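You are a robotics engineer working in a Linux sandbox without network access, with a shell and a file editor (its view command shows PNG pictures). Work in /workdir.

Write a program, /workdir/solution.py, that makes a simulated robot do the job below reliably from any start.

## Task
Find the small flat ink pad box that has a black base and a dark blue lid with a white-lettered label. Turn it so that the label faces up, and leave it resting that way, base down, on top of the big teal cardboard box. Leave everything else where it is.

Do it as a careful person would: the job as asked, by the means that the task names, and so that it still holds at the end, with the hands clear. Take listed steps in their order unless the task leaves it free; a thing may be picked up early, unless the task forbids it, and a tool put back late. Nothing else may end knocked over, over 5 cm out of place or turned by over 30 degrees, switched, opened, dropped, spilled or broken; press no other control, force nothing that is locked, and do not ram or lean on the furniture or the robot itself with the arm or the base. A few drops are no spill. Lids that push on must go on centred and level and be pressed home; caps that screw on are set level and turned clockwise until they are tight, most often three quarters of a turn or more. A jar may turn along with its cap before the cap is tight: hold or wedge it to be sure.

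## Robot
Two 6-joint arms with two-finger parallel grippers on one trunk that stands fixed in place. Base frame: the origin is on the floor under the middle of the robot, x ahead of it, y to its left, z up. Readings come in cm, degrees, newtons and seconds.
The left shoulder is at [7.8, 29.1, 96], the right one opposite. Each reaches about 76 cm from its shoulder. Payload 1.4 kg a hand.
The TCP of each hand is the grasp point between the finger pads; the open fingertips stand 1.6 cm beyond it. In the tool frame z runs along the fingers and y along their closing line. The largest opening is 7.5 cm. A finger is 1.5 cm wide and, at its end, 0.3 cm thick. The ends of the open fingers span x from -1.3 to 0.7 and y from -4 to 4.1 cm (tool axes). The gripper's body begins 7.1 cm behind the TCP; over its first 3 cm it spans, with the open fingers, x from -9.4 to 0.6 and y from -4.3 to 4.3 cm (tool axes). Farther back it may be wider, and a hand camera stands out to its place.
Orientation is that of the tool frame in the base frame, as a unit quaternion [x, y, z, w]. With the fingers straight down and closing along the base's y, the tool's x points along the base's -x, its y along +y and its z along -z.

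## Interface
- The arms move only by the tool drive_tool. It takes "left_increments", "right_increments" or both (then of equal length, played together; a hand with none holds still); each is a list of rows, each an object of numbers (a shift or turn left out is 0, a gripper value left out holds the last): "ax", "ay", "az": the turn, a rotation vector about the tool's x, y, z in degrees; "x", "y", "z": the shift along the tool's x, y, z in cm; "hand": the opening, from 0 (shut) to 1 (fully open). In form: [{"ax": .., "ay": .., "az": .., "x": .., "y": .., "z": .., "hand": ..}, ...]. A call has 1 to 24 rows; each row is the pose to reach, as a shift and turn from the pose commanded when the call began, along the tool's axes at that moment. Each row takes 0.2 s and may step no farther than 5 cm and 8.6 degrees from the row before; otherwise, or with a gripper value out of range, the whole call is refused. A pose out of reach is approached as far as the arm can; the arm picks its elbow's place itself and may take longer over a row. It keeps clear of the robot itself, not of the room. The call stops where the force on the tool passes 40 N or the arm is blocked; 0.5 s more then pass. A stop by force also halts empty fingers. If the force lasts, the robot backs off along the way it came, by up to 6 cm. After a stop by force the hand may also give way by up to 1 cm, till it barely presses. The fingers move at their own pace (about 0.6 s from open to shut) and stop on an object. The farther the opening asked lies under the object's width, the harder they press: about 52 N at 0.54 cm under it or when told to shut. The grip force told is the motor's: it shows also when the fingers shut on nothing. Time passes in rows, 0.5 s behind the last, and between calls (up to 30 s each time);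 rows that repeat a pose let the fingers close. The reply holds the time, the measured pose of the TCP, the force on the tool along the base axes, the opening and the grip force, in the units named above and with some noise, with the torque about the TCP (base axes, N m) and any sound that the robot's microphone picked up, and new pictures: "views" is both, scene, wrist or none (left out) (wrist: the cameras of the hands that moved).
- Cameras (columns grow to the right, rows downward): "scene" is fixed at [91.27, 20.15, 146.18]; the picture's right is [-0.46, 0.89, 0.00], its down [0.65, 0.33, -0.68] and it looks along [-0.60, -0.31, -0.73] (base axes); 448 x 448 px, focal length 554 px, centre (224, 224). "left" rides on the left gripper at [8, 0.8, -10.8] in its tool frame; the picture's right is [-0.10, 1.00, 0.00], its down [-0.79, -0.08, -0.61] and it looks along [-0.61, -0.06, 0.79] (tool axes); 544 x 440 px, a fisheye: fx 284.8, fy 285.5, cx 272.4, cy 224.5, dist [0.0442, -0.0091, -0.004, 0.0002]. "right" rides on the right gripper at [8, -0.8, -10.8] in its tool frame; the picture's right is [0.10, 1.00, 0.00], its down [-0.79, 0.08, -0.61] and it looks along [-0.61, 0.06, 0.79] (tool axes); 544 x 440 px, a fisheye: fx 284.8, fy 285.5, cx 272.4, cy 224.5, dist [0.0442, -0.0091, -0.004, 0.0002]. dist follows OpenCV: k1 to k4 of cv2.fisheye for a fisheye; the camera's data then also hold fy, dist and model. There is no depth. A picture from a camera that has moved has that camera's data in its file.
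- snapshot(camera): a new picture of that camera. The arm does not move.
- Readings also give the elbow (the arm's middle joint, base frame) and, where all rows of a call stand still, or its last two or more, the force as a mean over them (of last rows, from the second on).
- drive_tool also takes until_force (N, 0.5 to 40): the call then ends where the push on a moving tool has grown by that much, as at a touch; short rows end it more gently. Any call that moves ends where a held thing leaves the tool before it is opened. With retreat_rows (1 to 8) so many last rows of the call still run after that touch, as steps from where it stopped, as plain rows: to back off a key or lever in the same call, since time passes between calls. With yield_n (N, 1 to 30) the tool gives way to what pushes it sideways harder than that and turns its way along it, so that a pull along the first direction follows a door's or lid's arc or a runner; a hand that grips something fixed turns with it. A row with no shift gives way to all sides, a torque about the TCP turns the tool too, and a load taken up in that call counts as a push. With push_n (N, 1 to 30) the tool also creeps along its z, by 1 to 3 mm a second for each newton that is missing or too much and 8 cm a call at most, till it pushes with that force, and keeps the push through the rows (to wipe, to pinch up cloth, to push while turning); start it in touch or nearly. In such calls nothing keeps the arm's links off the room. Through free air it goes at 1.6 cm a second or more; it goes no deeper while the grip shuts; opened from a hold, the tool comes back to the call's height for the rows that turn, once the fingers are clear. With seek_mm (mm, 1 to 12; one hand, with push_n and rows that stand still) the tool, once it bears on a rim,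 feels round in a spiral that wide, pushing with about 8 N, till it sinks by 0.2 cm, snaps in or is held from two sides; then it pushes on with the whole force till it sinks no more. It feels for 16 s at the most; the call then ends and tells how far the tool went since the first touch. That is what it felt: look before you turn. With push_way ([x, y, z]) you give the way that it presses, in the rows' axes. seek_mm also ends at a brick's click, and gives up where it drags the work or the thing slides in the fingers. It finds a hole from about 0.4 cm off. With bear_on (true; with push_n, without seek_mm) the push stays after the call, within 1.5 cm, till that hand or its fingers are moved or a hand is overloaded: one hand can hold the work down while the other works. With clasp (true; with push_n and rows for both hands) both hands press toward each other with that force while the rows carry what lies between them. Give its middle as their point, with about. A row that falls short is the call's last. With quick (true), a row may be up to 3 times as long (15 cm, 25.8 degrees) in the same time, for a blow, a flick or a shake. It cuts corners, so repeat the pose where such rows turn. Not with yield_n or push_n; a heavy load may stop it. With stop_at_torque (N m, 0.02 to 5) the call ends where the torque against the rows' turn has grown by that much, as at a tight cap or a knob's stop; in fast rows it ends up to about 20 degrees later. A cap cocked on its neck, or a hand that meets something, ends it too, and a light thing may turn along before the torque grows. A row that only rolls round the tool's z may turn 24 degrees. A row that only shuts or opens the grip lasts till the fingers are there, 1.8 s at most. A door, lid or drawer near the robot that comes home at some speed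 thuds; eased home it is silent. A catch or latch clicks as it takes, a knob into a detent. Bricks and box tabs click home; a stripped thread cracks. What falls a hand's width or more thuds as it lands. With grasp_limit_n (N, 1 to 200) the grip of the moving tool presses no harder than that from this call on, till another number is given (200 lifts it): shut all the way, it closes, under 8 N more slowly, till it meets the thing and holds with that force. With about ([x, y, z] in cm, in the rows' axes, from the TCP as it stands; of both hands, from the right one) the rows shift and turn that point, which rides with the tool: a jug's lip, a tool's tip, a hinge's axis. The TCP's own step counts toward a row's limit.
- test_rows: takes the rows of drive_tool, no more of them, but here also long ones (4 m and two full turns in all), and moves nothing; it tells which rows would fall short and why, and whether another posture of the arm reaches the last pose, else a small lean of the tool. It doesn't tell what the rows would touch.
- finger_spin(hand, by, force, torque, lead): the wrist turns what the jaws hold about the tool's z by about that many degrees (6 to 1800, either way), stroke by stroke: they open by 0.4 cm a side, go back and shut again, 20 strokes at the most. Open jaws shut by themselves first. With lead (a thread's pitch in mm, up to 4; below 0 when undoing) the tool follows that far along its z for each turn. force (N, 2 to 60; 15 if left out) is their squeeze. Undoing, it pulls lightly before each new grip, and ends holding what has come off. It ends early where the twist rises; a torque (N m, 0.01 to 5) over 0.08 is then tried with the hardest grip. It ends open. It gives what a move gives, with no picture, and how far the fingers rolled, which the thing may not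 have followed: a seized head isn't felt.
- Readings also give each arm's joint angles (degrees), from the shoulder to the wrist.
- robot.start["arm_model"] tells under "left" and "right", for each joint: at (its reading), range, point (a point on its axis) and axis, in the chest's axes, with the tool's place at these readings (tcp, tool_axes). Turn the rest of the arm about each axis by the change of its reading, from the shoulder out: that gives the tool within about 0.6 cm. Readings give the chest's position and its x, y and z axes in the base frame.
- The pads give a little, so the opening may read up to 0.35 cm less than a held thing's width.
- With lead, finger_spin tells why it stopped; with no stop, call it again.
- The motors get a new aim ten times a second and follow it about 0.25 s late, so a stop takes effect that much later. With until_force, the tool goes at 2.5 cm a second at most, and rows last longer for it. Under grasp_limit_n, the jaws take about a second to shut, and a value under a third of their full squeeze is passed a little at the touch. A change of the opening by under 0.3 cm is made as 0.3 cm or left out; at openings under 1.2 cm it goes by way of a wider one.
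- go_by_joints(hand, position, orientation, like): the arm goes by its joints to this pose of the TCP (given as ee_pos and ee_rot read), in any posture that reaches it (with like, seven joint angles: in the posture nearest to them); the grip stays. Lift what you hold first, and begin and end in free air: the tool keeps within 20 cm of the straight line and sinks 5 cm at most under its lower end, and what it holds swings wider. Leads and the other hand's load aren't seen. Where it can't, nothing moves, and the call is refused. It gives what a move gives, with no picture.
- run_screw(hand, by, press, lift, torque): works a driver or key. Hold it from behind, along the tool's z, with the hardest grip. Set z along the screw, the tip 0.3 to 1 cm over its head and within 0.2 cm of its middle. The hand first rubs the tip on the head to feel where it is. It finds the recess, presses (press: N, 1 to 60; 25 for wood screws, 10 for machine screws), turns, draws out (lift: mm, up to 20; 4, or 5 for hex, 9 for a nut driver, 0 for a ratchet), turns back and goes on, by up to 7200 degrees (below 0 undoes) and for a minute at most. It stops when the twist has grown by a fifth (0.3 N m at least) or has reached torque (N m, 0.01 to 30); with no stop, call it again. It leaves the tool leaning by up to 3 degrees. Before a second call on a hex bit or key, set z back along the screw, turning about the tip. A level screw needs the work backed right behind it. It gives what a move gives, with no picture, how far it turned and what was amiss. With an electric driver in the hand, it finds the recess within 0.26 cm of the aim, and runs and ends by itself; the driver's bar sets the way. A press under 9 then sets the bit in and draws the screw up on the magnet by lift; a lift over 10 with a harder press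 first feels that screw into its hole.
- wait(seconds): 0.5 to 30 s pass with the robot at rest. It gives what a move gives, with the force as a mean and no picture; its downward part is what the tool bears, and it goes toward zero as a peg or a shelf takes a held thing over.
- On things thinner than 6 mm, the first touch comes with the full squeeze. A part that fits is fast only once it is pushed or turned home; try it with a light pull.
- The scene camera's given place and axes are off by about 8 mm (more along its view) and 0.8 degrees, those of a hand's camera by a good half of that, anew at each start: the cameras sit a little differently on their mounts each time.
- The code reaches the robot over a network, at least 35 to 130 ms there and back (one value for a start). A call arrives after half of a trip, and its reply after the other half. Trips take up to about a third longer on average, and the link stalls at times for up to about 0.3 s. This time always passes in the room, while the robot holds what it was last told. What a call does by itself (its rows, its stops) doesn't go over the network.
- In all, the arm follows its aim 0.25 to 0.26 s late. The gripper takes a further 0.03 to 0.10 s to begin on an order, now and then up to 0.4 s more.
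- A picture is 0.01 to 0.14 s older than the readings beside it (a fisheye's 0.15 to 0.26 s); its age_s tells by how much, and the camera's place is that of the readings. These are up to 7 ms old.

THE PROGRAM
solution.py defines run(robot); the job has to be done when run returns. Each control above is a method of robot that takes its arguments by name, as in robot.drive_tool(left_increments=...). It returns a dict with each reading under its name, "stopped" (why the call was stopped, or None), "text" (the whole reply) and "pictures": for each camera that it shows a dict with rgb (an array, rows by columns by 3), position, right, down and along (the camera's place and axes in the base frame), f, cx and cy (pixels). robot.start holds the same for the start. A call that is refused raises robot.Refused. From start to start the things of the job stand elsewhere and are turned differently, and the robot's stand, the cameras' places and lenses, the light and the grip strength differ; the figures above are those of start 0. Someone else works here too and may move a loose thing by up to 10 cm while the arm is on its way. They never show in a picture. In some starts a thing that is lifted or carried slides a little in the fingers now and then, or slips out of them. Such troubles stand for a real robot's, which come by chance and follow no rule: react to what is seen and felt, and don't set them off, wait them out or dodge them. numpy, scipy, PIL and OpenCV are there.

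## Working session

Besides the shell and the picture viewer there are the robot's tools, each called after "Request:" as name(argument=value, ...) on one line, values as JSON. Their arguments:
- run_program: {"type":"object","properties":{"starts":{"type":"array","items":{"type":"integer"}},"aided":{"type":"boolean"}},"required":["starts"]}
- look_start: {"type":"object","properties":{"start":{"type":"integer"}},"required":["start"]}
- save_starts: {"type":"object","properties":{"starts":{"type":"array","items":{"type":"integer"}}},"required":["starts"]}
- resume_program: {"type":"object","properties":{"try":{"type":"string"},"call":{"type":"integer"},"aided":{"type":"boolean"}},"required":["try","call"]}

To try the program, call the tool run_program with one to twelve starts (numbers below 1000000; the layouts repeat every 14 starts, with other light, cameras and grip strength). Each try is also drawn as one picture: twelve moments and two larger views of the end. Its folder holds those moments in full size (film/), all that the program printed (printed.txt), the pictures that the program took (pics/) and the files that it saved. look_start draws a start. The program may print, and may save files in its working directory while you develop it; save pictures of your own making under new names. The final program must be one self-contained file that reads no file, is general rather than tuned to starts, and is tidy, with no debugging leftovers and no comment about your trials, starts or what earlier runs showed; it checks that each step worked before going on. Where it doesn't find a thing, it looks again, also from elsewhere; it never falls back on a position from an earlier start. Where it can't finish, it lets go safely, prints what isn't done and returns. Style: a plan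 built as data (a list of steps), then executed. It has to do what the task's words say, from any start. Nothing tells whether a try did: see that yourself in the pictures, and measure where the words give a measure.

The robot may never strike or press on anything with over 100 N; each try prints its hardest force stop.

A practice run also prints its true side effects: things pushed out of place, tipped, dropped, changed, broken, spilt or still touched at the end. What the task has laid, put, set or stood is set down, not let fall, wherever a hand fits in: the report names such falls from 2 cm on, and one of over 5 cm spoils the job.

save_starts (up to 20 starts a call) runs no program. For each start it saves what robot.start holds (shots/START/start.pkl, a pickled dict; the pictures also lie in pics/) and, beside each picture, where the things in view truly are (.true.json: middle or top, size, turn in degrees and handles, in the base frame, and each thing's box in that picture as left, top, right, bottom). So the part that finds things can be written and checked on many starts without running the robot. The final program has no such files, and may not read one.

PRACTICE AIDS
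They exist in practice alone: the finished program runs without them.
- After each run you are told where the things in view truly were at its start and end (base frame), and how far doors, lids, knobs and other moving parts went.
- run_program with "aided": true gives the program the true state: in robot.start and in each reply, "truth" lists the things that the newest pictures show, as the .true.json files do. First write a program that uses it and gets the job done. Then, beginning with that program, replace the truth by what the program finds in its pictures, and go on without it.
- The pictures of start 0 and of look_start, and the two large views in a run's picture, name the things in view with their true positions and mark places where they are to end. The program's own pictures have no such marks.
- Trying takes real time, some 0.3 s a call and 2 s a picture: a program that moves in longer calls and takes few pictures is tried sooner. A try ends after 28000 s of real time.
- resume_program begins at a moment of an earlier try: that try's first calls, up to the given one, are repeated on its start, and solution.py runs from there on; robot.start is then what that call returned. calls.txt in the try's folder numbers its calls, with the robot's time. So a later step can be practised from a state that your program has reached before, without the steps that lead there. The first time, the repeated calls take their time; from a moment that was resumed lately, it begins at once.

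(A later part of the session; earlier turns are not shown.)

```bash
cd /workdir; sed -n 420,840p solution.py
```

```text
    found = []
    for mask in blobs(view, view.blue, (0.25, 0.11), 12):
        middle, supports = centre_of(mask), [table]
        top = box[2, 3] + BOX_HALF[2]
        if distance_to_box(on_level(view, middle, top), box, BOX_HALF) < 3:
            supports.append(top)
        places = on_level(view, middle, np.array(supports) + 1.5)
        scales = view.scale_at(places)
        areas = mask.sum() / scales ** 2
        if (within_reach(places) & (areas > 1.5) & (areas < 60)).any():
            doubt = paleness(view, mask, 7.5 * scales[0])
            if doubt < 0.4:
                found += [Sighting(score - doubt, pose)
                          for score, pose in match_pad(view, mask, np.array(supports))]
    return sorted((s for s in found if s.score > 0.45), key=lambda s: -s.score)


def pad_guesses(view, table, box):
    """The two likeliest places of the pad, as poses."""
    guesses = []
    for _, pose in pad_sightings(view, table, box):
        if all(gap_between(pose, guess)[0] > 6 for guess in guesses):
            guesses.append(pose)
    return guesses[:2]


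def match_box(view, mask, place, table, expected):
    """The upright pose of the box that explains teal patches best, and how well it does."""
    radius = view.focal[0] * np.arctan(17 * view.scale_at(place) / view.focal[0])
    pixels = pixels_round(view, centre_of(mask), radius, 80)
    rays = view.rays(pixels)
    teal = sample(mask, pixels[None])[0]
    # Grey, white or blue pixels may belong to something in front of the box, so they count less.
    other = (1 - teal) * (0.3 + 0.7 * sample(view.wood.astype(np.float32), pixels[None])[0])

    def score(poses):
        box = np.isfinite(ray_depths(view.origin, rays, poses, -BOX_HALF, BOX_HALF))
        doubt = 0.002 * (foot_of(poses, BOX_HALF) - table) ** 2
        if expected is not None:
            moved = np.linalg.norm(place_of(poses - expected), axis=1)
            askew = np.abs(poses[:, :3, 0] @ expected[:3, 1])
            doubt += np.minimum(0.006 * moved + 0.04 * askew, 0.04)
        return box @ teal / (teal.sum() + box @ other + 1) - doubt

    poses = frame([*place[:2], table + BOX_HALF[2]]) @ spin(UP, np.arange(0, 180, 30))
    starts = [*poses] if expected is None else [*poses, expected]
    best = max((climb(score, pose, view, 1.5, 12) for pose in starts), key=lambda s: s.score)
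    return climb(score, best.pose, view, 0.5, 40)


def box_sighting(view, table, expected):
    """The rough pose of the teal box, or None."""
    patches = [(mask, on_level(view, centre_of(mask), table + 1.4 * BOX_HALF[2]))
               for mask in blobs(view, view.teal, (0.14,), 40)]
    patches = [(mask, place) for mask, place in patches if within_reach(place)]
    for _, place in sorted(patches, key=lambda patch: -patch[0].sum())[:3]:
        mask = np.maximum.reduce([mask for mask, at in patches if np.linalg.norm(at - place) < 16])
        if mask.sum() / view.scale_at(place) ** 2 > 25:
            found = match_box(view, mask, place, table, expected)
            if found.score > 0.78:
                return found
    return None


def silhouette(view, body, pose):
    """Points along the outline of a convex body, their pixels and the outward normals there."""
    corners = carried(pose, body) - view.origin
    sight = unit(corners.mean(0))
    across = unit(np.cross(view.pose[:3, 1], sight))
    flat = corners @ np.stack([across, np.cross(sight, across)], 1) / (corners @ sight)[:, None]
    hull = body[cv2.convexHull(flat.astype(np.float32), returnPoints=False)[:, 0]]
    ends = view.project(carried(pose, hull))
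    points, ways = [np.zeros((0, 3))], [np.zeros((0, 3))]
    for k in range(len(hull)):
        count = int(np.linalg.norm(ends[k] - ends[k - 1]) / 3)
        if count > 1:
            way = hull[k] - hull[k - 1]
            points.append(hull[k - 1] + np.outer((np.arange(count) + 0.5) / count, way))
            ways.append(np.tile(unit(way), (count, 1)))
    points, ways = np.vstack(points), np.vstack(ways)
    pixels = view.project(carried(pose, points))
    normals = unit(view.project(carried(pose, points + 0.01 * ways)) - pixels)[:, ::-1] * [1, -1]
    return points, pixels, normals


def edge_offsets(view, member, pixels, normals, reach):
    """How far out along each normal a thing's colour ends, and how clearly it does."""
    steps = np.arange(-reach - 3, reach + 3.01, 0.5)
    lines = pixels[:, None] + steps[:, None] * normals[:, None]
    aside = normals[:, None, ::-1] * [1, -1]
    member, rgb = (sum(sample(image, lines + k * aside) for k in (-1, 0, 1)) / 3
                   for image in (member, view.rgb))
    drop = sliding_window_view(member, 13, axis=1) @ np.sign(6 - np.arange(13)) / 6
    best = np.argmax(drop * (1 - 0.3 * (steps[6:-6] / reach) ** 2), axis=1)
    window = rgb[np.arange(len(best))[:, None], best[:, None] + np.arange(13)]
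    window = window - window.mean(2, keepdims=True)
    outer = window[:, -2:].mean(1, keepdims=True)
    change = window[:, :2].mean(1, keepdims=True) - outer
    share = np.clip(((window - outer) * change).sum(2) / ((change ** 2).sum(2) + 1), 0, 1)
    return steps[best] + 0.5 * share.sum(1) - 0.25, drop[np.arange(len(drop)), best]


def fit_outline(view, body, member, pose, reaches, leeway):
    """Fits a body's outline to the edge of its colour; the score is the share that agrees.

    leeway is the turn from the given pose that weighs as much as a pixel of misfit.
    """
    step = np.zeros(6)
    for reach in reaches:
        points, pixels, normals = silhouette(view, body, nudged(pose, step))
        visible = view.shows(pixels - 2 * normals, 5)
        if visible.sum() < 20:
            return Sighting(0.0, pose)
        offsets, clearness = edge_offsets(view, member, pixels, normals, reach)
        edges = pixels + offsets[:, None] * normals
        used = visible & (clearness > 0.3) & view.shows(edges - 2 * normals, 5)

        def misfit(trial):
            return ((view.project(carried(nudged(pose, trial), points)) - edges) * normals).sum(1)

        for _ in range(4):
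            now = misfit(step)
            slopes = np.stack([misfit(step + 1e-3 * way) - now for way in np.eye(6)], 1) / 1e-3
            weights = used / (1 + (now / (0.25 * reach)) ** 2)
            hold = np.diag([0.3] * 3 + [leeway ** -2] * 3)
            step = step - np.linalg.solve(slopes.T * weights @ slopes + hold,
                                          slopes.T * weights @ now + hold @ step)
    return Sighting(np.sum(used & (np.abs(misfit(step)) < 1.5)) / visible.sum(), nudged(pose, step))


def membership(view, colour, pose, half):
    """A colour's map, scaled to run from 0 to 1 for the thing at this pose."""
    pixels = view.project(carried(pose, half * UNIT_GRID))
    values = sample(colour, pixels[None])[0][view.shows(pixels)]
    level = max(np.percentile(values, 70) if len(values) else 0.0, 0.12)
    return np.clip((colour / level - 0.15) / 0.5, 0, 1)


def fit_pad(view, pose, reaches, leeway):
    """The pad's exact pose: by the lid's outline from the label side, else by its whole outline."""
    member, body = membership(view, view.blue, pose, PAD_HALF), LID_POINTS
    if unit(view.origin - place_of(pose)) @ pose[:3, 2] < 0.25:
        around = view.project(carried(pose, np.vstack([1.5 * PAD_POINTS, 2 * PAD_POINTS])))
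        member, body = np.maximum(member, view.black(around)), PAD_POINTS
    return fit_outline(view, body, member, pose, reaches, leeway)


def fit_box(view, pose):
    member = membership(view, view.teal, pose, BOX_HALF)
    return fit_outline(view, BOX_POINTS, member, pose, (14, 7, 3), 1.0)


def locate_box(view, table, expected, least_share):
    """The box's pose, or None where the view shows too small a share of its outline."""
    found = box_sighting(view, table, expected)
    if not found or view.shows(silhouette(view, BOX_POINTS, found.pose)[1], 5).mean() < least_share:
        return None
    if not view.fisheye:
        found.pose[:3, 3] = on_level(view, view.project(place_of(found.pose)), table + BOX_HALF[2])
        return found.pose
    fit = fit_box(view, found.pose)
    return fit.pose if fit.score > 0.75 else found.pose


def measure_pad(view, table, box, guess):
    """The pad's exact pose near a guessed place, however it rests there, or None."""
    best = Sighting(0.0, None)
    for score, pose in pad_sightings(view, table, box):
        if score > 0.7 and gap_between(pose, guess)[0] < 10:
            fit = fit_pad(view, pose, (6, 4, 3, 2), 8.0)
            if fit.score > 0.8 and score + fit.score > best.score:
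                best = Sighting(score + fit.score, fit.pose)
    return best.pose


def follow_pad(view, expected, leeway):
    """The best fit of the pad within a few centimetres of the expected pose."""
    sight = place_of(expected) - view.origin
    shifts = [view.rays(centre_of(mask)) * np.linalg.norm(sight) - sight
              for mask in blobs(view, view.blue, (0.2,), 200)]
    best = Sighting(0.0, expected)
    for shift in [0 * sight, *sorted(shifts, key=np.linalg.norm)[:2]]:
        if best.score < 0.85 and np.linalg.norm(shift) < 4:
            fit = fit_pad(view, frame(shift) @ expected, (12, 12, 6, 3, 2), leeway)
            best = max(best, fit, key=lambda s: s.score)
    return best


# ---------------------------------------------------------------- the table, and planning on it

def grasp_poses():
    """Tool poses in the pad's frame, and what speaks against each."""
    def slanted(slants, shift=0.0):
        tools = spin(Y, slants)
        tips = carried(tools, np.array([FRONT_RIM[-1], BACK_RIM[0]]))[..., 2].max(-1)
        tools[:, 0, 3] = -0.5 * np.sin(np.radians(slants)) - shift * np.sign(slants)
        tools[:, 2, 3] = PAD_HALF[2] - 0.4 - tips
        return tools

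    def skewed(skew, shift):
        return frame(-shift * X) @ spin(UP, [[-skew], [skew]]) @ slanted([36, 42])

    sides = (spin(X, [[180], [0]]) @ spin(UP, [0, 90, 180, 270]))[..., None, :, :]
    groups = [
        # Across either span, from the label's or the base's side.
        (0.0, sides @ slanted([-50, -45, -38, -25, -10, 10, 20, 28, 32, 36, 40, 44])),
        # Near an edge and a little askew, which swings one finger's thick root out of the way.
        (2.0, sides[0, 1::2, None] @ skewed(6, 0.7)),
        (5.0, sides[0, 1::2, None] @ skewed(10, 1.4)),
        # Near an edge of the base, which leaves room to stand the pad up.
        (0.5, sides[1, 1::2] @ slanted([-45, 26, 32], 0.9)),
        # By the two faces, to turn a standing pad that nothing else can take.
        (12.0, spin(UP, [[[0]], [[180]]]) @ frame(1.2 * Y) @ spin(X, 90)
         @ spin(UP, [[0], [180]]) @ spin(Y, [-45, -25, 0, 25])),
    ]
    grasps = np.concatenate([tools.reshape(-1, 4, 4) for _, tools in groups])
    costs = np.concatenate([np.full(tools.size // 16, cost) for cost, tools in groups])
    grazing = np.maximum(0.6 - np.abs(grasps[:, 2, :3] @ unit(CAMERA_IN_TOOL)), 0)
    return grasps, costs + 0.3 * span_of(grasps) - 1.3 * np.abs(grasps[:, 2, 2]) + 8 * grazing


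def span_of(grasp):
    """The width of the pad between the fingers."""
    return 2 * PAD_HALF[np.abs(grasp[..., :3, 1]).argmax(-1)]


def hand_points():
    """Points all over the open hand, the fingertips first."""
    skin = np.linspace(FRONT_RIM[::-1], np.delete(BACK_RIM, -2, 0), 8).reshape(-1, 3)
    body = SIGNS * [5.0, 4.3, 1.5] + [-4.4, 0, -8.6]
    camera = SIGNS * [1.0, 1.8, 1.0] + CAMERA_IN_TOOL
    wrist = WRIST_IN_TOOL + 7 * spin(UP, np.arange(0, 360, 45))[:, :3, 0]
    points = np.vstack([*on_fingers(skin, FULL_OPENING), body, camera, wrist])
    return points[np.argsort(-points[:, 2])]


GRASPS, GRASP_COSTS = grasp_poses()
HAND_POINTS = hand_points()
FINGERTIPS = np.sum(HAND_POINTS[:, 2] > -2)
REGRASP_COST = 7.0
# The tilts at which the pad may be left on the table, their costs, and which one each settles to.
STOP_TILTS = (0, 180, EDGE_TILT, -EDGE_TILT, 5, -5, 96, -96)
STOP_COSTS = (0, 0, 1, 1, 1, 1, 2, 2)
SETTLES_TO = [0, 1, 2, 3, 0, 0, 2, 3]
CELL = 0.25
MAP_CORNER = np.array([10.0, -60.0])
MAP_CELLS = np.stack(np.indices((360, 480)), -1) * CELL + MAP_CORNER


def backed(tools, distance):
    return tools @ frame(-distance * UP)


def raised(poses, height):
    return frame(np.multiply.outer(height, UP)) @ poses


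def resting(poses):
    """The pad's poses, shifted up or down till their lowest corner is at height zero."""
    return raised(poses, -foot_of(poses, PAD_HALF))


def room_round(free):
    padded = np.pad(free, 1).astype(np.uint8)
    return cv2.distanceTransform(padded, cv2.DIST_L2, 5)[1:-1, 1:-1] * CELL


class Site:
    """What is known of the table, the teal box and the bare wood round them."""

    def __init__(self):
        self.table = USUAL_TABLE_HEIGHT
        self.box, self.box_found = frame(np.zeros(3)), False
        self.to_clutter = self.room = None
        self.tried_in_vain = []

    @property
    def box_top(self):
        return self.box @ frame(BOX_HALF[2] * UP)

    def map_from(self, views):
        """Maps how far each cell is from any thing, and how much plain wood lies round it.

        The floor is wood too, but its plank lines keep it from being plain.
        """
        cells = np.dstack([MAP_CELLS, np.full(MAP_CELLS.shape[:2], self.table)])
        empty, rooms = False, []
        for view in views:
            pixels = view.project(cells)
            level = np.log(cv2.GaussianBlur(view.rgb[..., 1], (0, 0), 0.8) + 10)
            steps = cv2.morphologyEx(level, cv2.MORPH_GRADIENT, np.ones((3, 3)))
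            wood, plain = (view.shows(pixels) & (sample(image.astype(np.float32), pixels) > 0.5)
                           for image in (view.wood, view.wood & (steps < 0.13)))
            empty |= wood
            rooms.append(room_round(plain))
        self.to_clutter, self.room = room_round(empty), np.max(rooms, 0)

    def carries(self, pad):
        """Whether the pad lies label up on the box, with all its corners over the top."""
        on_top = inverse(self.box_top) @ pad
        corners = carried(on_top, SIGNS * PAD_HALF)
        return (on_top[2, 2] > 0.95 and abs(on_top[2, 3] - PAD_HALF[2]) < 2.0
                and (np.abs(corners[:, :2]) < BOX_HALF[:2] + 0.2).all())

    def misgivings(self, tools):
        """A cost for tool poses like those that were tried in vain."""
        gaps = [gap_between(tried, tools) for tried in self.tried_in_vain]
        return sum(3.0 * ((distance < 6) & (angle < 20)) for distance, angle in gaps)

    def effort(self, hand, tools):
        """What speaks against working at each tool pose; inf where it cannot be done."""
        flat = tools.reshape(-1, 4, 4)
        cost = np.full(len(flat), np.inf)
        index = np.flatnonzero(flat[:, 2, 2] < -0.5)
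        index = index[hand.joints(flat[index])[1] > 1.5]
        for part in np.array_split(index, len(index) // 4000 + 1):
            tool = flat[part]
            way = np.stack([*(backed(tool, far) for far in (0, 2, 4.5, 8)), raised(tool, 4)])
            slack = hand.joints(way)[1].min(0)
            points = carried(tool, HAND_POINTS)
            heights = points[..., 2] - self.table
            over_table = heights[:, FINGERTIPS:].min(1)
            off_box = distance_to_box(points, self.box, BOX_HALF).min(1)
            near = (off_box < 6) & (off_box > -1.3) & (slack > 1.5)
            off_box[near] = distance_to_box(carried(way[:-1, near], HAND_POINTS),
                                            self.box, BOX_HALF).min((0, 2))
            cells = np.clip((points[..., :2] - MAP_CORNER) / CELL, 0, np.array(self.room.shape) - 1)
            crowding = np.clip(1.5 - self.to_clutter[tuple(cells.astype(int).T)].T, 0, 1)
            total = (16 / np.maximum(slack, 1) + 4 * np.exp(-np.maximum(over_table, 0))
                     + 3 * np.exp(-np.maximum(off_box, -1.3) / 0.7)
                     + 0.1 * (crowding * np.clip(2.2 - heights / 2.2, 0, 1)).sum(1))
            possible = (slack > 1.5) & (over_table > 0.3) & (off_box > -1.3)
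            cost[part] = np.where(possible, total, np.inf)
        return cost.reshape(tools.shape[:-2])

    def places_on_box(self):
        """Label-up poses on the box, and their costs: the middle and the level are best."""
        shifts = np.array(list(itertools.product((0, -1.2, 1.2, -2.4, 2.4), (0, -1, 1), [0])))
        leans = np.array([0 * X, *(a * axis for a in (-10, -5, 5, 10) for axis in (X, Y))])
        poses = (frame(shifts)[:, None, None] @ spin(UP, np.arange(0, 360, 12))[:, None]
                 @ resting(turned(leans)))
        corners = np.abs(carried(poses, SIGNS * PAD_HALF)[..., :2])
        margin = (BOX_HALF[:2] - corners).min((-1, -2))
        cost = (0.4 * (shifts ** 2).sum(1)[:, None, None] + 0.04 * (leans ** 2).sum(1)
                + np.maximum(1.5 - margin, 0))
        return self.box_top @ poses[margin > 0.8], cost[margin > 0.8]

    def places_on_table(self, pad):
        """Flat and on-edge poses on the bare spots nearest to the pad, and their costs."""
        sparse = (slice(None, None, int(3 / CELL)),) * 2
        spots, room = MAP_CELLS[sparse].reshape(-1, 2), self.room[sparse].ravel()
        distance = np.linalg.norm(spots - place_of(pad)[:2], axis=1)
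        cost = 0.06 * distance + 2 / np.maximum(room - 4, 0.1)
        chosen = [k for k in np.argsort(cost) if room[k] > 5 and cost[k] < 4][:48]
        poses = (frame(np.c_[spots[chosen], np.full(len(chosen), self.table)])[:, None, None]
                 @ spin(UP, np.arange(0, 360, 15))[:, None] @ resting(spin(X, STOP_TILTS)))
        costs = np.broadcast_to(cost[chosen, None, None] + STOP_COSTS, poses.shape[:3])
        return poses.reshape(-1, 4, 4), costs.ravel()


class Route:
    """The cheapest way to get the pad onto the box, by way of the table where it must be."""

    def __init__(self, site, hands, pad):
        self.site = site
        on_box, box_cost = site.places_on_box()
        self.stops, stop_cost = site.places_on_table(pad)

        def efforts(places):
            return np.stack([site.effort(hand, places[:, None] @ GRASPS) for hand in hands], 1)

        at_stops = efforts(self.stops)
        holding = (efforts(on_box) + box_cost[:, None, None]).min(0)
        for _ in range(3):
            onward = (at_stops + GRASP_COSTS + holding).min((1, 2), initial=np.inf)
            onward = onward.reshape(-1, len(STOP_TILTS))[:, SETTLES_TO].ravel()
            self.stop_cost = stop_cost + REGRASP_COST + onward
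            by_table = (at_stops + self.stop_cost[:, None, None]).min(0, initial=np.inf)
            holding = np.minimum(holding, by_table)
        total = efforts(pad[None])[0] + GRASP_COSTS + holding + site.misgivings(pad @ GRASPS)
        side, grasp = np.unravel_index(np.argmin(total), total.shape)
        self.hand, self.grasp, self.cost = hands[side], GRASPS[grasp], total.min()
        if not np.isfinite(self.cost):
            raise Setback("no way to fetch the pad and bring it to the box")

    def place(self, tool, grasp):
        """The tool pose at which to leave the pad as now held, and whether that is on the box."""
        on_box, box_cost = self.site.places_on_box()
        tools = np.concatenate([on_box, self.stops]) @ grasp
        distance = np.linalg.norm(place_of(tools - tool)[:, :2], axis=1)
        angle = gap_between(tool, tools)[1]
        cost = (self.site.effort(self.hand, tools) + np.concatenate([box_cost, self.stop_cost])
                + np.minimum(0.7 * distance + 0.06 * angle, 3.5) + 0.004 * angle)
        if not np.isfinite(cost.min()):
            raise Setback("no place within reach to put the pad down")
        return tools[np.argmin(cost)], np.argmin(cost) < len(on_box)


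def at_cruise(site, tools):
    """The tool poses, raised where needed so that the hand and its load pass over the box."""
    lowest = np.minimum(carried(tools, HAND_POINTS)[..., 2].min(-1), tools[..., 2, 3] - 2)
    return raised(tools, np.maximum(site.table + 2 * BOX_HALF[2] + 4.0 - lowest, 0))


def viewpoint(site, hands, pad, seen_at):
    """A hand and a tool pose that bring the pad into clear view, at seen_at in the tool frame.

    What is too far for that is looked at from farther back.
    """
    farther = np.array([0.0, 8.0, 20.0])
    options = []
    for hand in hands:
        ahead, aside = (place_of(pad) - shoulder_of(hand.name))[:2]
        headings = np.degrees(np.arctan2(aside, ahead)) + np.arange(-45, 46, 15)
        tools = aimed(headings[:, None], np.arange(0, 56, 8)).reshape(-1, 1, 4, 4)
        tools = frame(place_of(pad)) @ tools @ frame(-seen_at - np.outer(farther, UP))
        tools = at_cruise(site, tools.reshape(-1, 4, 4))
        sights = unit(place_of(tools @ hand.mount) - place_of(pad))
        hidden = np.isfinite(ray_depths(place_of(pad) + UP, sights, site.box[None],
                                        -BOX_HALF, BOX_HALF - UP))[0]
        slack = hand.joints(tools)[1]
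```

```bash
cd /workdir; sed -n 840,1260p solution.py
```

```text
        slack = hand.joints(tools)[1]
        cost = (20 / np.maximum(slack, 0.2) - np.minimum(slack, 0) + np.resize(farther, len(tools))
                + 9 * hidden - 3 * np.abs(sights @ pad[:3, 2]) + 12 * (sights[:, 2] - 0.75) ** 2
                + 0.04 * np.minimum(gap_between(hand.pose, tools)[0], 25) + site.misgivings(tools))
        options.append((cost.min(), hand, tools[np.argmin(cost)]))
    return min(options, key=lambda option: option[0])[1:]


# ---------------------------------------------------------------- moving

GRIP_FORCE = 28.0
ROW_KEYS = ("x", "y", "z", "ax", "ay", "az")
# How far friction keeps each joint behind its aim, when it turns backward and forward.
JOINT_DRAG = np.array([[-0.22, -1.15, -0.48, -0.45, -0.45, -0.3],
                       [0.22, 0.76, 0.3, 0.25, 0.45, 0.3]])


def between(start, goal, shares):
    change = np.r_[place_of(goal) - place_of(start), turn_of(goal @ inverse(start))]
    return nudged(start, np.multiply.outer(shares, change))


def line(start, goal):
    return between(start, goal, np.linspace(0, 1, 200))


def paced(path, speed):
    """The poses of a fine path to reach row by row, so that it begins and ends gently."""
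    distance, angle = gap_between(path[:-1], path[1:])
    length = np.cumsum(np.maximum(distance / 3.2, angle / 7.0)) / speed
    share = np.linspace(0, 1, int(1.5 * length[-1] + 1.9) + 1)[1:]
    return path[1:][np.searchsorted(length[:-1], length[-1] * share ** 2 * (3 - 2 * share))]


class Hand:
    """One arm with its gripper and camera.

    Its poses are the readings, turned about the TCP by the sag that its pictures have shown.
    """

    def __init__(self, robot, name):
        self.robot, self.name, self.reading = robot, name, robot.start
        self.sag, self.lead = np.eye(3), np.zeros(6)
        self.mount, self.mount_quality = camera_mount(robot.start["pictures"][name], self.pose)

    @property
    def pose(self):
        axes = Rotation.from_quat(self.reading[f"{self.name}_ee_rot"]).as_matrix()
        return frame(self.reading[f"{self.name}_ee_pos"], self.sag @ axes)

    @property
    def opening(self):
        return self.reading[f"{self.name}_width"]

    def as_read(self, tools):
        return frame(place_of(tools), self.sag.T @ tools[..., :3, :3])

    def joints(self, tools):
        return joints_at(self.name, self.as_read(tools))

    def level_by(self, view, upright):
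        """Learns the sag from a thing known to be upright; corrects the view and its pose."""
        before = self.pose
        sag = turned(np.degrees(np.cross(upright[:3, 2], UP))) @ frame(np.zeros(3), self.sag)
        if np.linalg.norm(turn_of(sag)) < 12:
            self.sag = sag[:3, :3]
        change = self.pose @ inverse(before)
        view.pose = change @ view.pose
        return change @ upright

    def drive(self, rows, **options):
        try:
            self.reading = self.robot.drive_tool(**{f"{self.name}_increments": rows}, **options)
        except self.robot.Refused as refusal:
            raise Setback(f"the {self.name} arm refused a move: {refusal}") from refusal
        return self.reading["stopped"]

    def aims(self, path, speed):
        """The poses to command for a fine path: they lead each joint by as much as it drags."""
        joints, leads = self.joints(path)[0], [self.lead]
        low, high = (np.clip(self.lead / drag, 1.0, 1.8) * drag for drag in JOINT_DRAG)
        for step in np.diff(joints, axis=0):
            wanted = np.clip(leads[-1] + 8 * step, low, high)
            leads.append(leads[-1] + np.clip(wanted - leads[-1], -0.3, 0.3))
        self.lead = leads[-1]
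        return paced(tool_at(self.name, joints + leads), speed)

    def follow(self, *legs):
        """Moves along fine paths, each given with its speed."""
        origin = tool_at(self.name, self.joints(self.pose)[0] + self.lead)
        aims = np.concatenate([self.aims(*leg) for leg in legs])
        for first in range(0, len(aims), 24):
            part = aims[first:first + 24]
            steps = inverse(origin) @ part
            rows = np.hstack([place_of(steps), turn_of(steps)]).tolist()
            if stopped := self.drive([dict(zip(ROW_KEYS, row)) for row in rows]):
                self.lead = np.zeros(6)
                raise Setback(f"the {self.name} arm stopped: {stopped}")
            origin = part[-1]

    def slide(self, goal):
        self.follow((line(self.pose, goal), 0.4))
        self.lead = self.lead + np.clip(self.joints(goal)[0] - self.joints(self.pose)[0], -4, 4)

    def travel(self, site, goal):
        """Rises clear of the things, crosses over by the joints and comes down to the goal."""
        distance, angle = gap_between(self.pose, goal)
        if distance < 4 and angle < 12:
            self.slide(goal)
            return
        ends = self.joints(at_cruise(site, np.stack([self.pose, goal])))[0]
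        across = tool_at(self.name, np.linspace(*ends, 400))
        across = at_cruise(site, frame(place_of(across), self.sag @ across[:, :3, :3]))
        self.follow((line(self.pose, across[0]), 1.0), (across, 1.0), (line(across[-1], goal), 0.6))

    def press_down(self):
        """Creeps down till the load rests on something."""
        before, down = self.joints(self.pose)[0], -self.as_read(self.pose)[2, :3]
        self.drive([{"z": 0.0}] * 14, push_n=2.5, push_way=down.tolist())
        self.lead = np.clip(self.lead + 8 * (self.joints(self.pose)[0] - before), *JOINT_DRAG)

    def shut(self):
        self.drive([{"hand": 0.0}] * 3, grasp_limit_n=GRIP_FORCE)

    def open(self):
        self.drive([{"hand": 1.0}] * 3)

    def rest(self):
        self.reading = self.robot.wait(seconds=1.0)

    def look(self, calibrate=False, widen=0.0):
        """The hand camera's view without the fingers; widen spares the strips next to them."""
        self.drive([{"z": 0.0}], views="wrist")
        picture = self.reading["pictures"][self.name]
        if calibrate and self.opening > FULL_OPENING - 0.1:
            mount, quality = camera_mount(picture, self.as_read(self.pose))
            if quality > self.mount_quality - 0.1:
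                self.mount, self.mount_quality = mount, quality
        view = View(picture, self.pose @ self.mount)
        view.hide_gripper(self.pose, self.opening + widen)
        return view


# ---------------------------------------------------------------- the job

ROUNDS = 10
PARKING = np.array([22.0, 36.0, 103.0])
FAR_LOOK, NEAR_LOOK = np.array([-3.0, 0.0, 25.0]), np.array([2.0, 0.0, 15.5])
SEARCH_PLACES = [(52, 0), (52, 28), (52, -28), (35, 15), (35, -15), (70, 15), (70, -15)]


class Job:
    """The steps of the job, and what they have found out so far."""

    def __init__(self, robot):
        self.robot = robot
        self.hands = [Hand(robot, name) for name in SIDES]
        self.site = Site()
        self.pad = None
        self.fell = False
        self.tried = []
        self.route = self.hand = self.grasp = self.taken_from = self.support = None

    # Looking

    def scene(self):
        view = View(self.robot.snapshot(camera="scene")["pictures"]["scene"])
        self.note_box(view)
        return view

    def note_box(self, view, hand=None, least_share=0.4):
        site = self.site
        box = locate_box(view, site.table, site.box if site.box_found else None, least_share)
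        if box is not None:
            site.box, site.box_found = hand.level_by(view, box) if hand else box, True
        return box is not None

    def park(self, spare=None):
        for hand in self.hands:
            home = frame(PARKING * [1, SIDES[hand.name], 1]) @ aimed(0, 0)
            if hand is not spare and gap_between(hand.pose, home)[0] > 4:
                hand.travel(self.site, home)

    def look_at(self, pad, seen_at, hands):
        hand, tool = viewpoint(self.site, hands, pad, seen_at)
        self.tried.append(tool)
        self.park(spare=hand)
        hand.travel(self.site, tool)
        view = hand.look(calibrate=True)
        self.note_box(view, hand)
        return view

    def wider_views(self):
        yield self.scene()
        self.park()
        yield self.scene()
        for place in SEARCH_PLACES:
            yield self.look_at(frame([*place, self.site.table]), FAR_LOOK, self.hands)

    def inspect(self, guess):
        """Looks over a place, and closely at what could be the pad; tells whether it is there."""
        site = self.site
        overview = self.look_at(guess, FAR_LOOK, self.hands)
        for rough in pad_guesses(overview, site.table, site.box):
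            view = self.look_at(rough, NEAR_LOOK, self.hands)
            if (pad := measure_pad(view, site.table, site.box, rough)) is not None:
                self.pad = pad
                if -4 < foot_of(pad, PAD_HALF) - site.table < 2:
                    site.table = foot_of(pad, PAD_HALF)
                site.map_from([overview, view])
                return site.box_found
        return False

    def find_things(self):
        site, self.tried = self.site, []
        if self.pad is not None and self.inspect(self.pad):
            return
        for view in self.wider_views():
            if any(self.inspect(guess) for guess in pad_guesses(view, site.table, site.box)):
                return
        raise Setback("the ink pad was not found" if site.box_found else "the box was not found")

    def sight_pad(self, view, expected, leeway):
        """Corrects the pad's pose by a view, the more fully the better the outline fits."""
        score, pose = follow_pad(view, expected, leeway)
        if score < 0.4:
            raise Setback("the pad is not where it was")
        self.pad = between(expected, pose, np.clip((score - 0.5) / 0.35, 0, 1))

    # Fetching

    def choose_route(self):
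        self.route = Route(self.site, self.hands, self.pad)
        self.park(spare=self.route.hand)
        self.hand, self.grasp = self.route.hand, self.route.grasp
        self.tried.append(self.pad @ self.grasp)

    def come_near(self):
        site = self.site
        self.hand.travel(site, backed(self.pad @ self.grasp, 8))
        view, box = self.hand.look(), site.box
        self.note_box(view, self.hand)
        if gap_between(box, site.box)[0] > 3.5:
            raise Setback("the box has moved")
        self.sight_pad(view, self.pad, 3.0)

    def close_in(self, standoff, tolerance):
        """Steers the open fingers to a distance from the grasp, along its line.

        The tolerance is along the pad's face, between the fingers, and through the pad.
        """
        axes = [0, 1, 2] if abs(self.grasp[1, 1]) > 0.7 else [1, 0, 2]
        for slack in (1.0, 1.0, 1.3, 2.0):
            self.hand.slide(self.pad @ backed(self.grasp, standoff))
            self.sight_pad(self.hand.look(), self.pad, 1.0)
            miss = place_of(inverse(self.pad) @ self.hand.pose - backed(self.grasp, standoff))
            if (np.abs(miss[axes]) < slack * np.array(tolerance)).all():
                return
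        raise Setback("the fingers do not line up with the pad")

    def holds_pad(self):
        return self.taken_from is not None and abs(self.hand.opening - span_of(self.grasp)) < 0.8

    def check_hold(self):
        """Feels and sees how the pad sits in the fingers now."""
        hand = self.hand
        view = hand.look(widen=1.2)
        if not self.holds_pad():
            raise Setback("the pad is not between the fingers")
        expected = hand.pose @ inverse(self.grasp)
        swung = follow_pad(view, expected, 12.0)
        if swung.score > 0.8 and gap_between(swung.pose, expected)[1] > 8:
            expected = swung.pose
        view.hide_gripper(hand.pose, hand.opening)
        self.sight_pad(view, expected, 2.0)
        self.grasp = inverse(self.pad) @ hand.pose
        view.hide_pad(self.pad)
        return view

    def grip(self):
        self.hand.shut()
        self.taken_from = self.hand.pose
        if not self.holds_pad():
            raise Setback("the fingers missed the pad")

    def lift(self):
        self.hand.slide(raised(backed(self.hand.pose, 1.2), 2.2))
        self.check_hold()

    # Putting down

    def find_box_again(self):
        """Looks for the box from higher up, with the pad in the hand."""
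        _, tool = viewpoint(self.site, [self.hand], self.site.box_top, FAR_LOOK)
        self.hand.travel(self.site, tool)
        if not self.note_box(self.check_hold(), self.hand):
            raise Setback("the box is not where it was")

    def hover(self, over_box, over_table, tolerance):
        """Brings the pad over its place, by what the hand's camera shows there."""
        box_fresh = False
        for attempt in range(7):
            place, on_box = self.route.place(self.hand.pose, self.grasp)
            goal = raised(place, over_box if on_box else over_table)
            distance, angle = gap_between(self.hand.pose, goal)
            if attempt and distance < tolerance and angle < 4 * tolerance:
                self.support = foot_of(place @ inverse(self.grasp), PAD_HALF)
                return
            self.hand.travel(self.site, goal)
            box_seen = self.note_box(self.check_hold(), self.hand, 0.18 if on_box else 0.5)
            if on_box and not box_seen and not box_fresh:
                self.find_box_again()
                box_fresh = True
        raise Setback("the pad does not come to lie over its place")

    def set_down(self):
        for _ in range(2):
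            self.hand.press_down()
            self.check_hold()
            height = foot_of(self.pad, PAD_HALF) - self.support
            if height < 0.8:
                break
        if abs(height) > 2.0:
            raise Setback("the pad does not come to rest at the height of its place")
        self.fell = False

    def release(self):
        self.hand.open()
        hand, self.hand, self.taken_from = self.hand, None, None
        hand.slide(raised(hand.pose, 4))

    def put_back(self):
        """Sets a held pad down near where it came from, or notes where it was lost."""
        hand = self.hand
        hand.rest()
        if self.holds_pad():
            hand.travel(self.site, raised(backed(self.taken_from, 2), 3))
            hand.press_down()
            self.pad = hand.pose @ inverse(self.grasp)
        elif self.taken_from is not None:
            self.pad = frame([*place_of(hand.pose)[:2], self.site.table + PAD_HALF[2]])
            self.fell = True

    # Plans

    def transfer_plan(self):
        return [
            ("choose a hand and a grasp", self.choose_route, ()),
            ("come near the pad", self.come_near, ()),
            ("line up with the pad", self.close_in, (5.0, [0.9, 0.6, 0.9])),
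            ("come close to the pad", self.close_in, (2.8, [0.5, 0.3, 0.5])),
            ("put the fingers round the pad", self.close_in, (0.0, [0.45, 0.45, 0.3])),
            ("grip the pad", self.grip, ()),
            ("lift the pad", self.lift, ()),
            ("carry the pad over its place", self.hover, (4.5, 13.0, 2.0)),
            ("lower the pad", self.hover, (2.0, 2.0, 1.0)),
            ("set the pad down", self.set_down, ()),
            ("let go and withdraw", self.release, ()),
        ]

    def recovery_plan(self):
        return [
            ("put back what the hand holds", self.put_back, ()),
            ("let go and withdraw", self.release, ()),
        ]


def execute(plan):
    """Runs the steps in their order; gives what went wrong, or None."""
    for name, step, arguments in plan:
        print(name)
        try:
            step(*arguments)
        except Exception as trouble:
            print(f"Could not {name}: {trouble}.")
            return str(trouble)
    return None


def run(robot):
    job = Job(robot)
    troubles = []
    for _ in range(ROUNDS):
        trouble = execute([("find the box and the pad", job.find_things, ())])
        if not trouble and not job.fell and job.site.carries(job.pad):
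            execute([("draw the hands clear", job.park, ())])
            print("Done: the ink pad lies label up on the teal box.")
            return
        trouble = trouble or execute(job.transfer_plan())
        if trouble:
            troubles.append(trouble)
            job.site.tried_in_vain += job.tried
            for _ in range(3):
                if job.hand:
                    execute(job.recovery_plan())
            if troubles.count(trouble) > 2:
                break
    execute([("draw the hands clear", job.park, ())])
    print("Not done: the ink pad does not lie label up on the teal box.")
```

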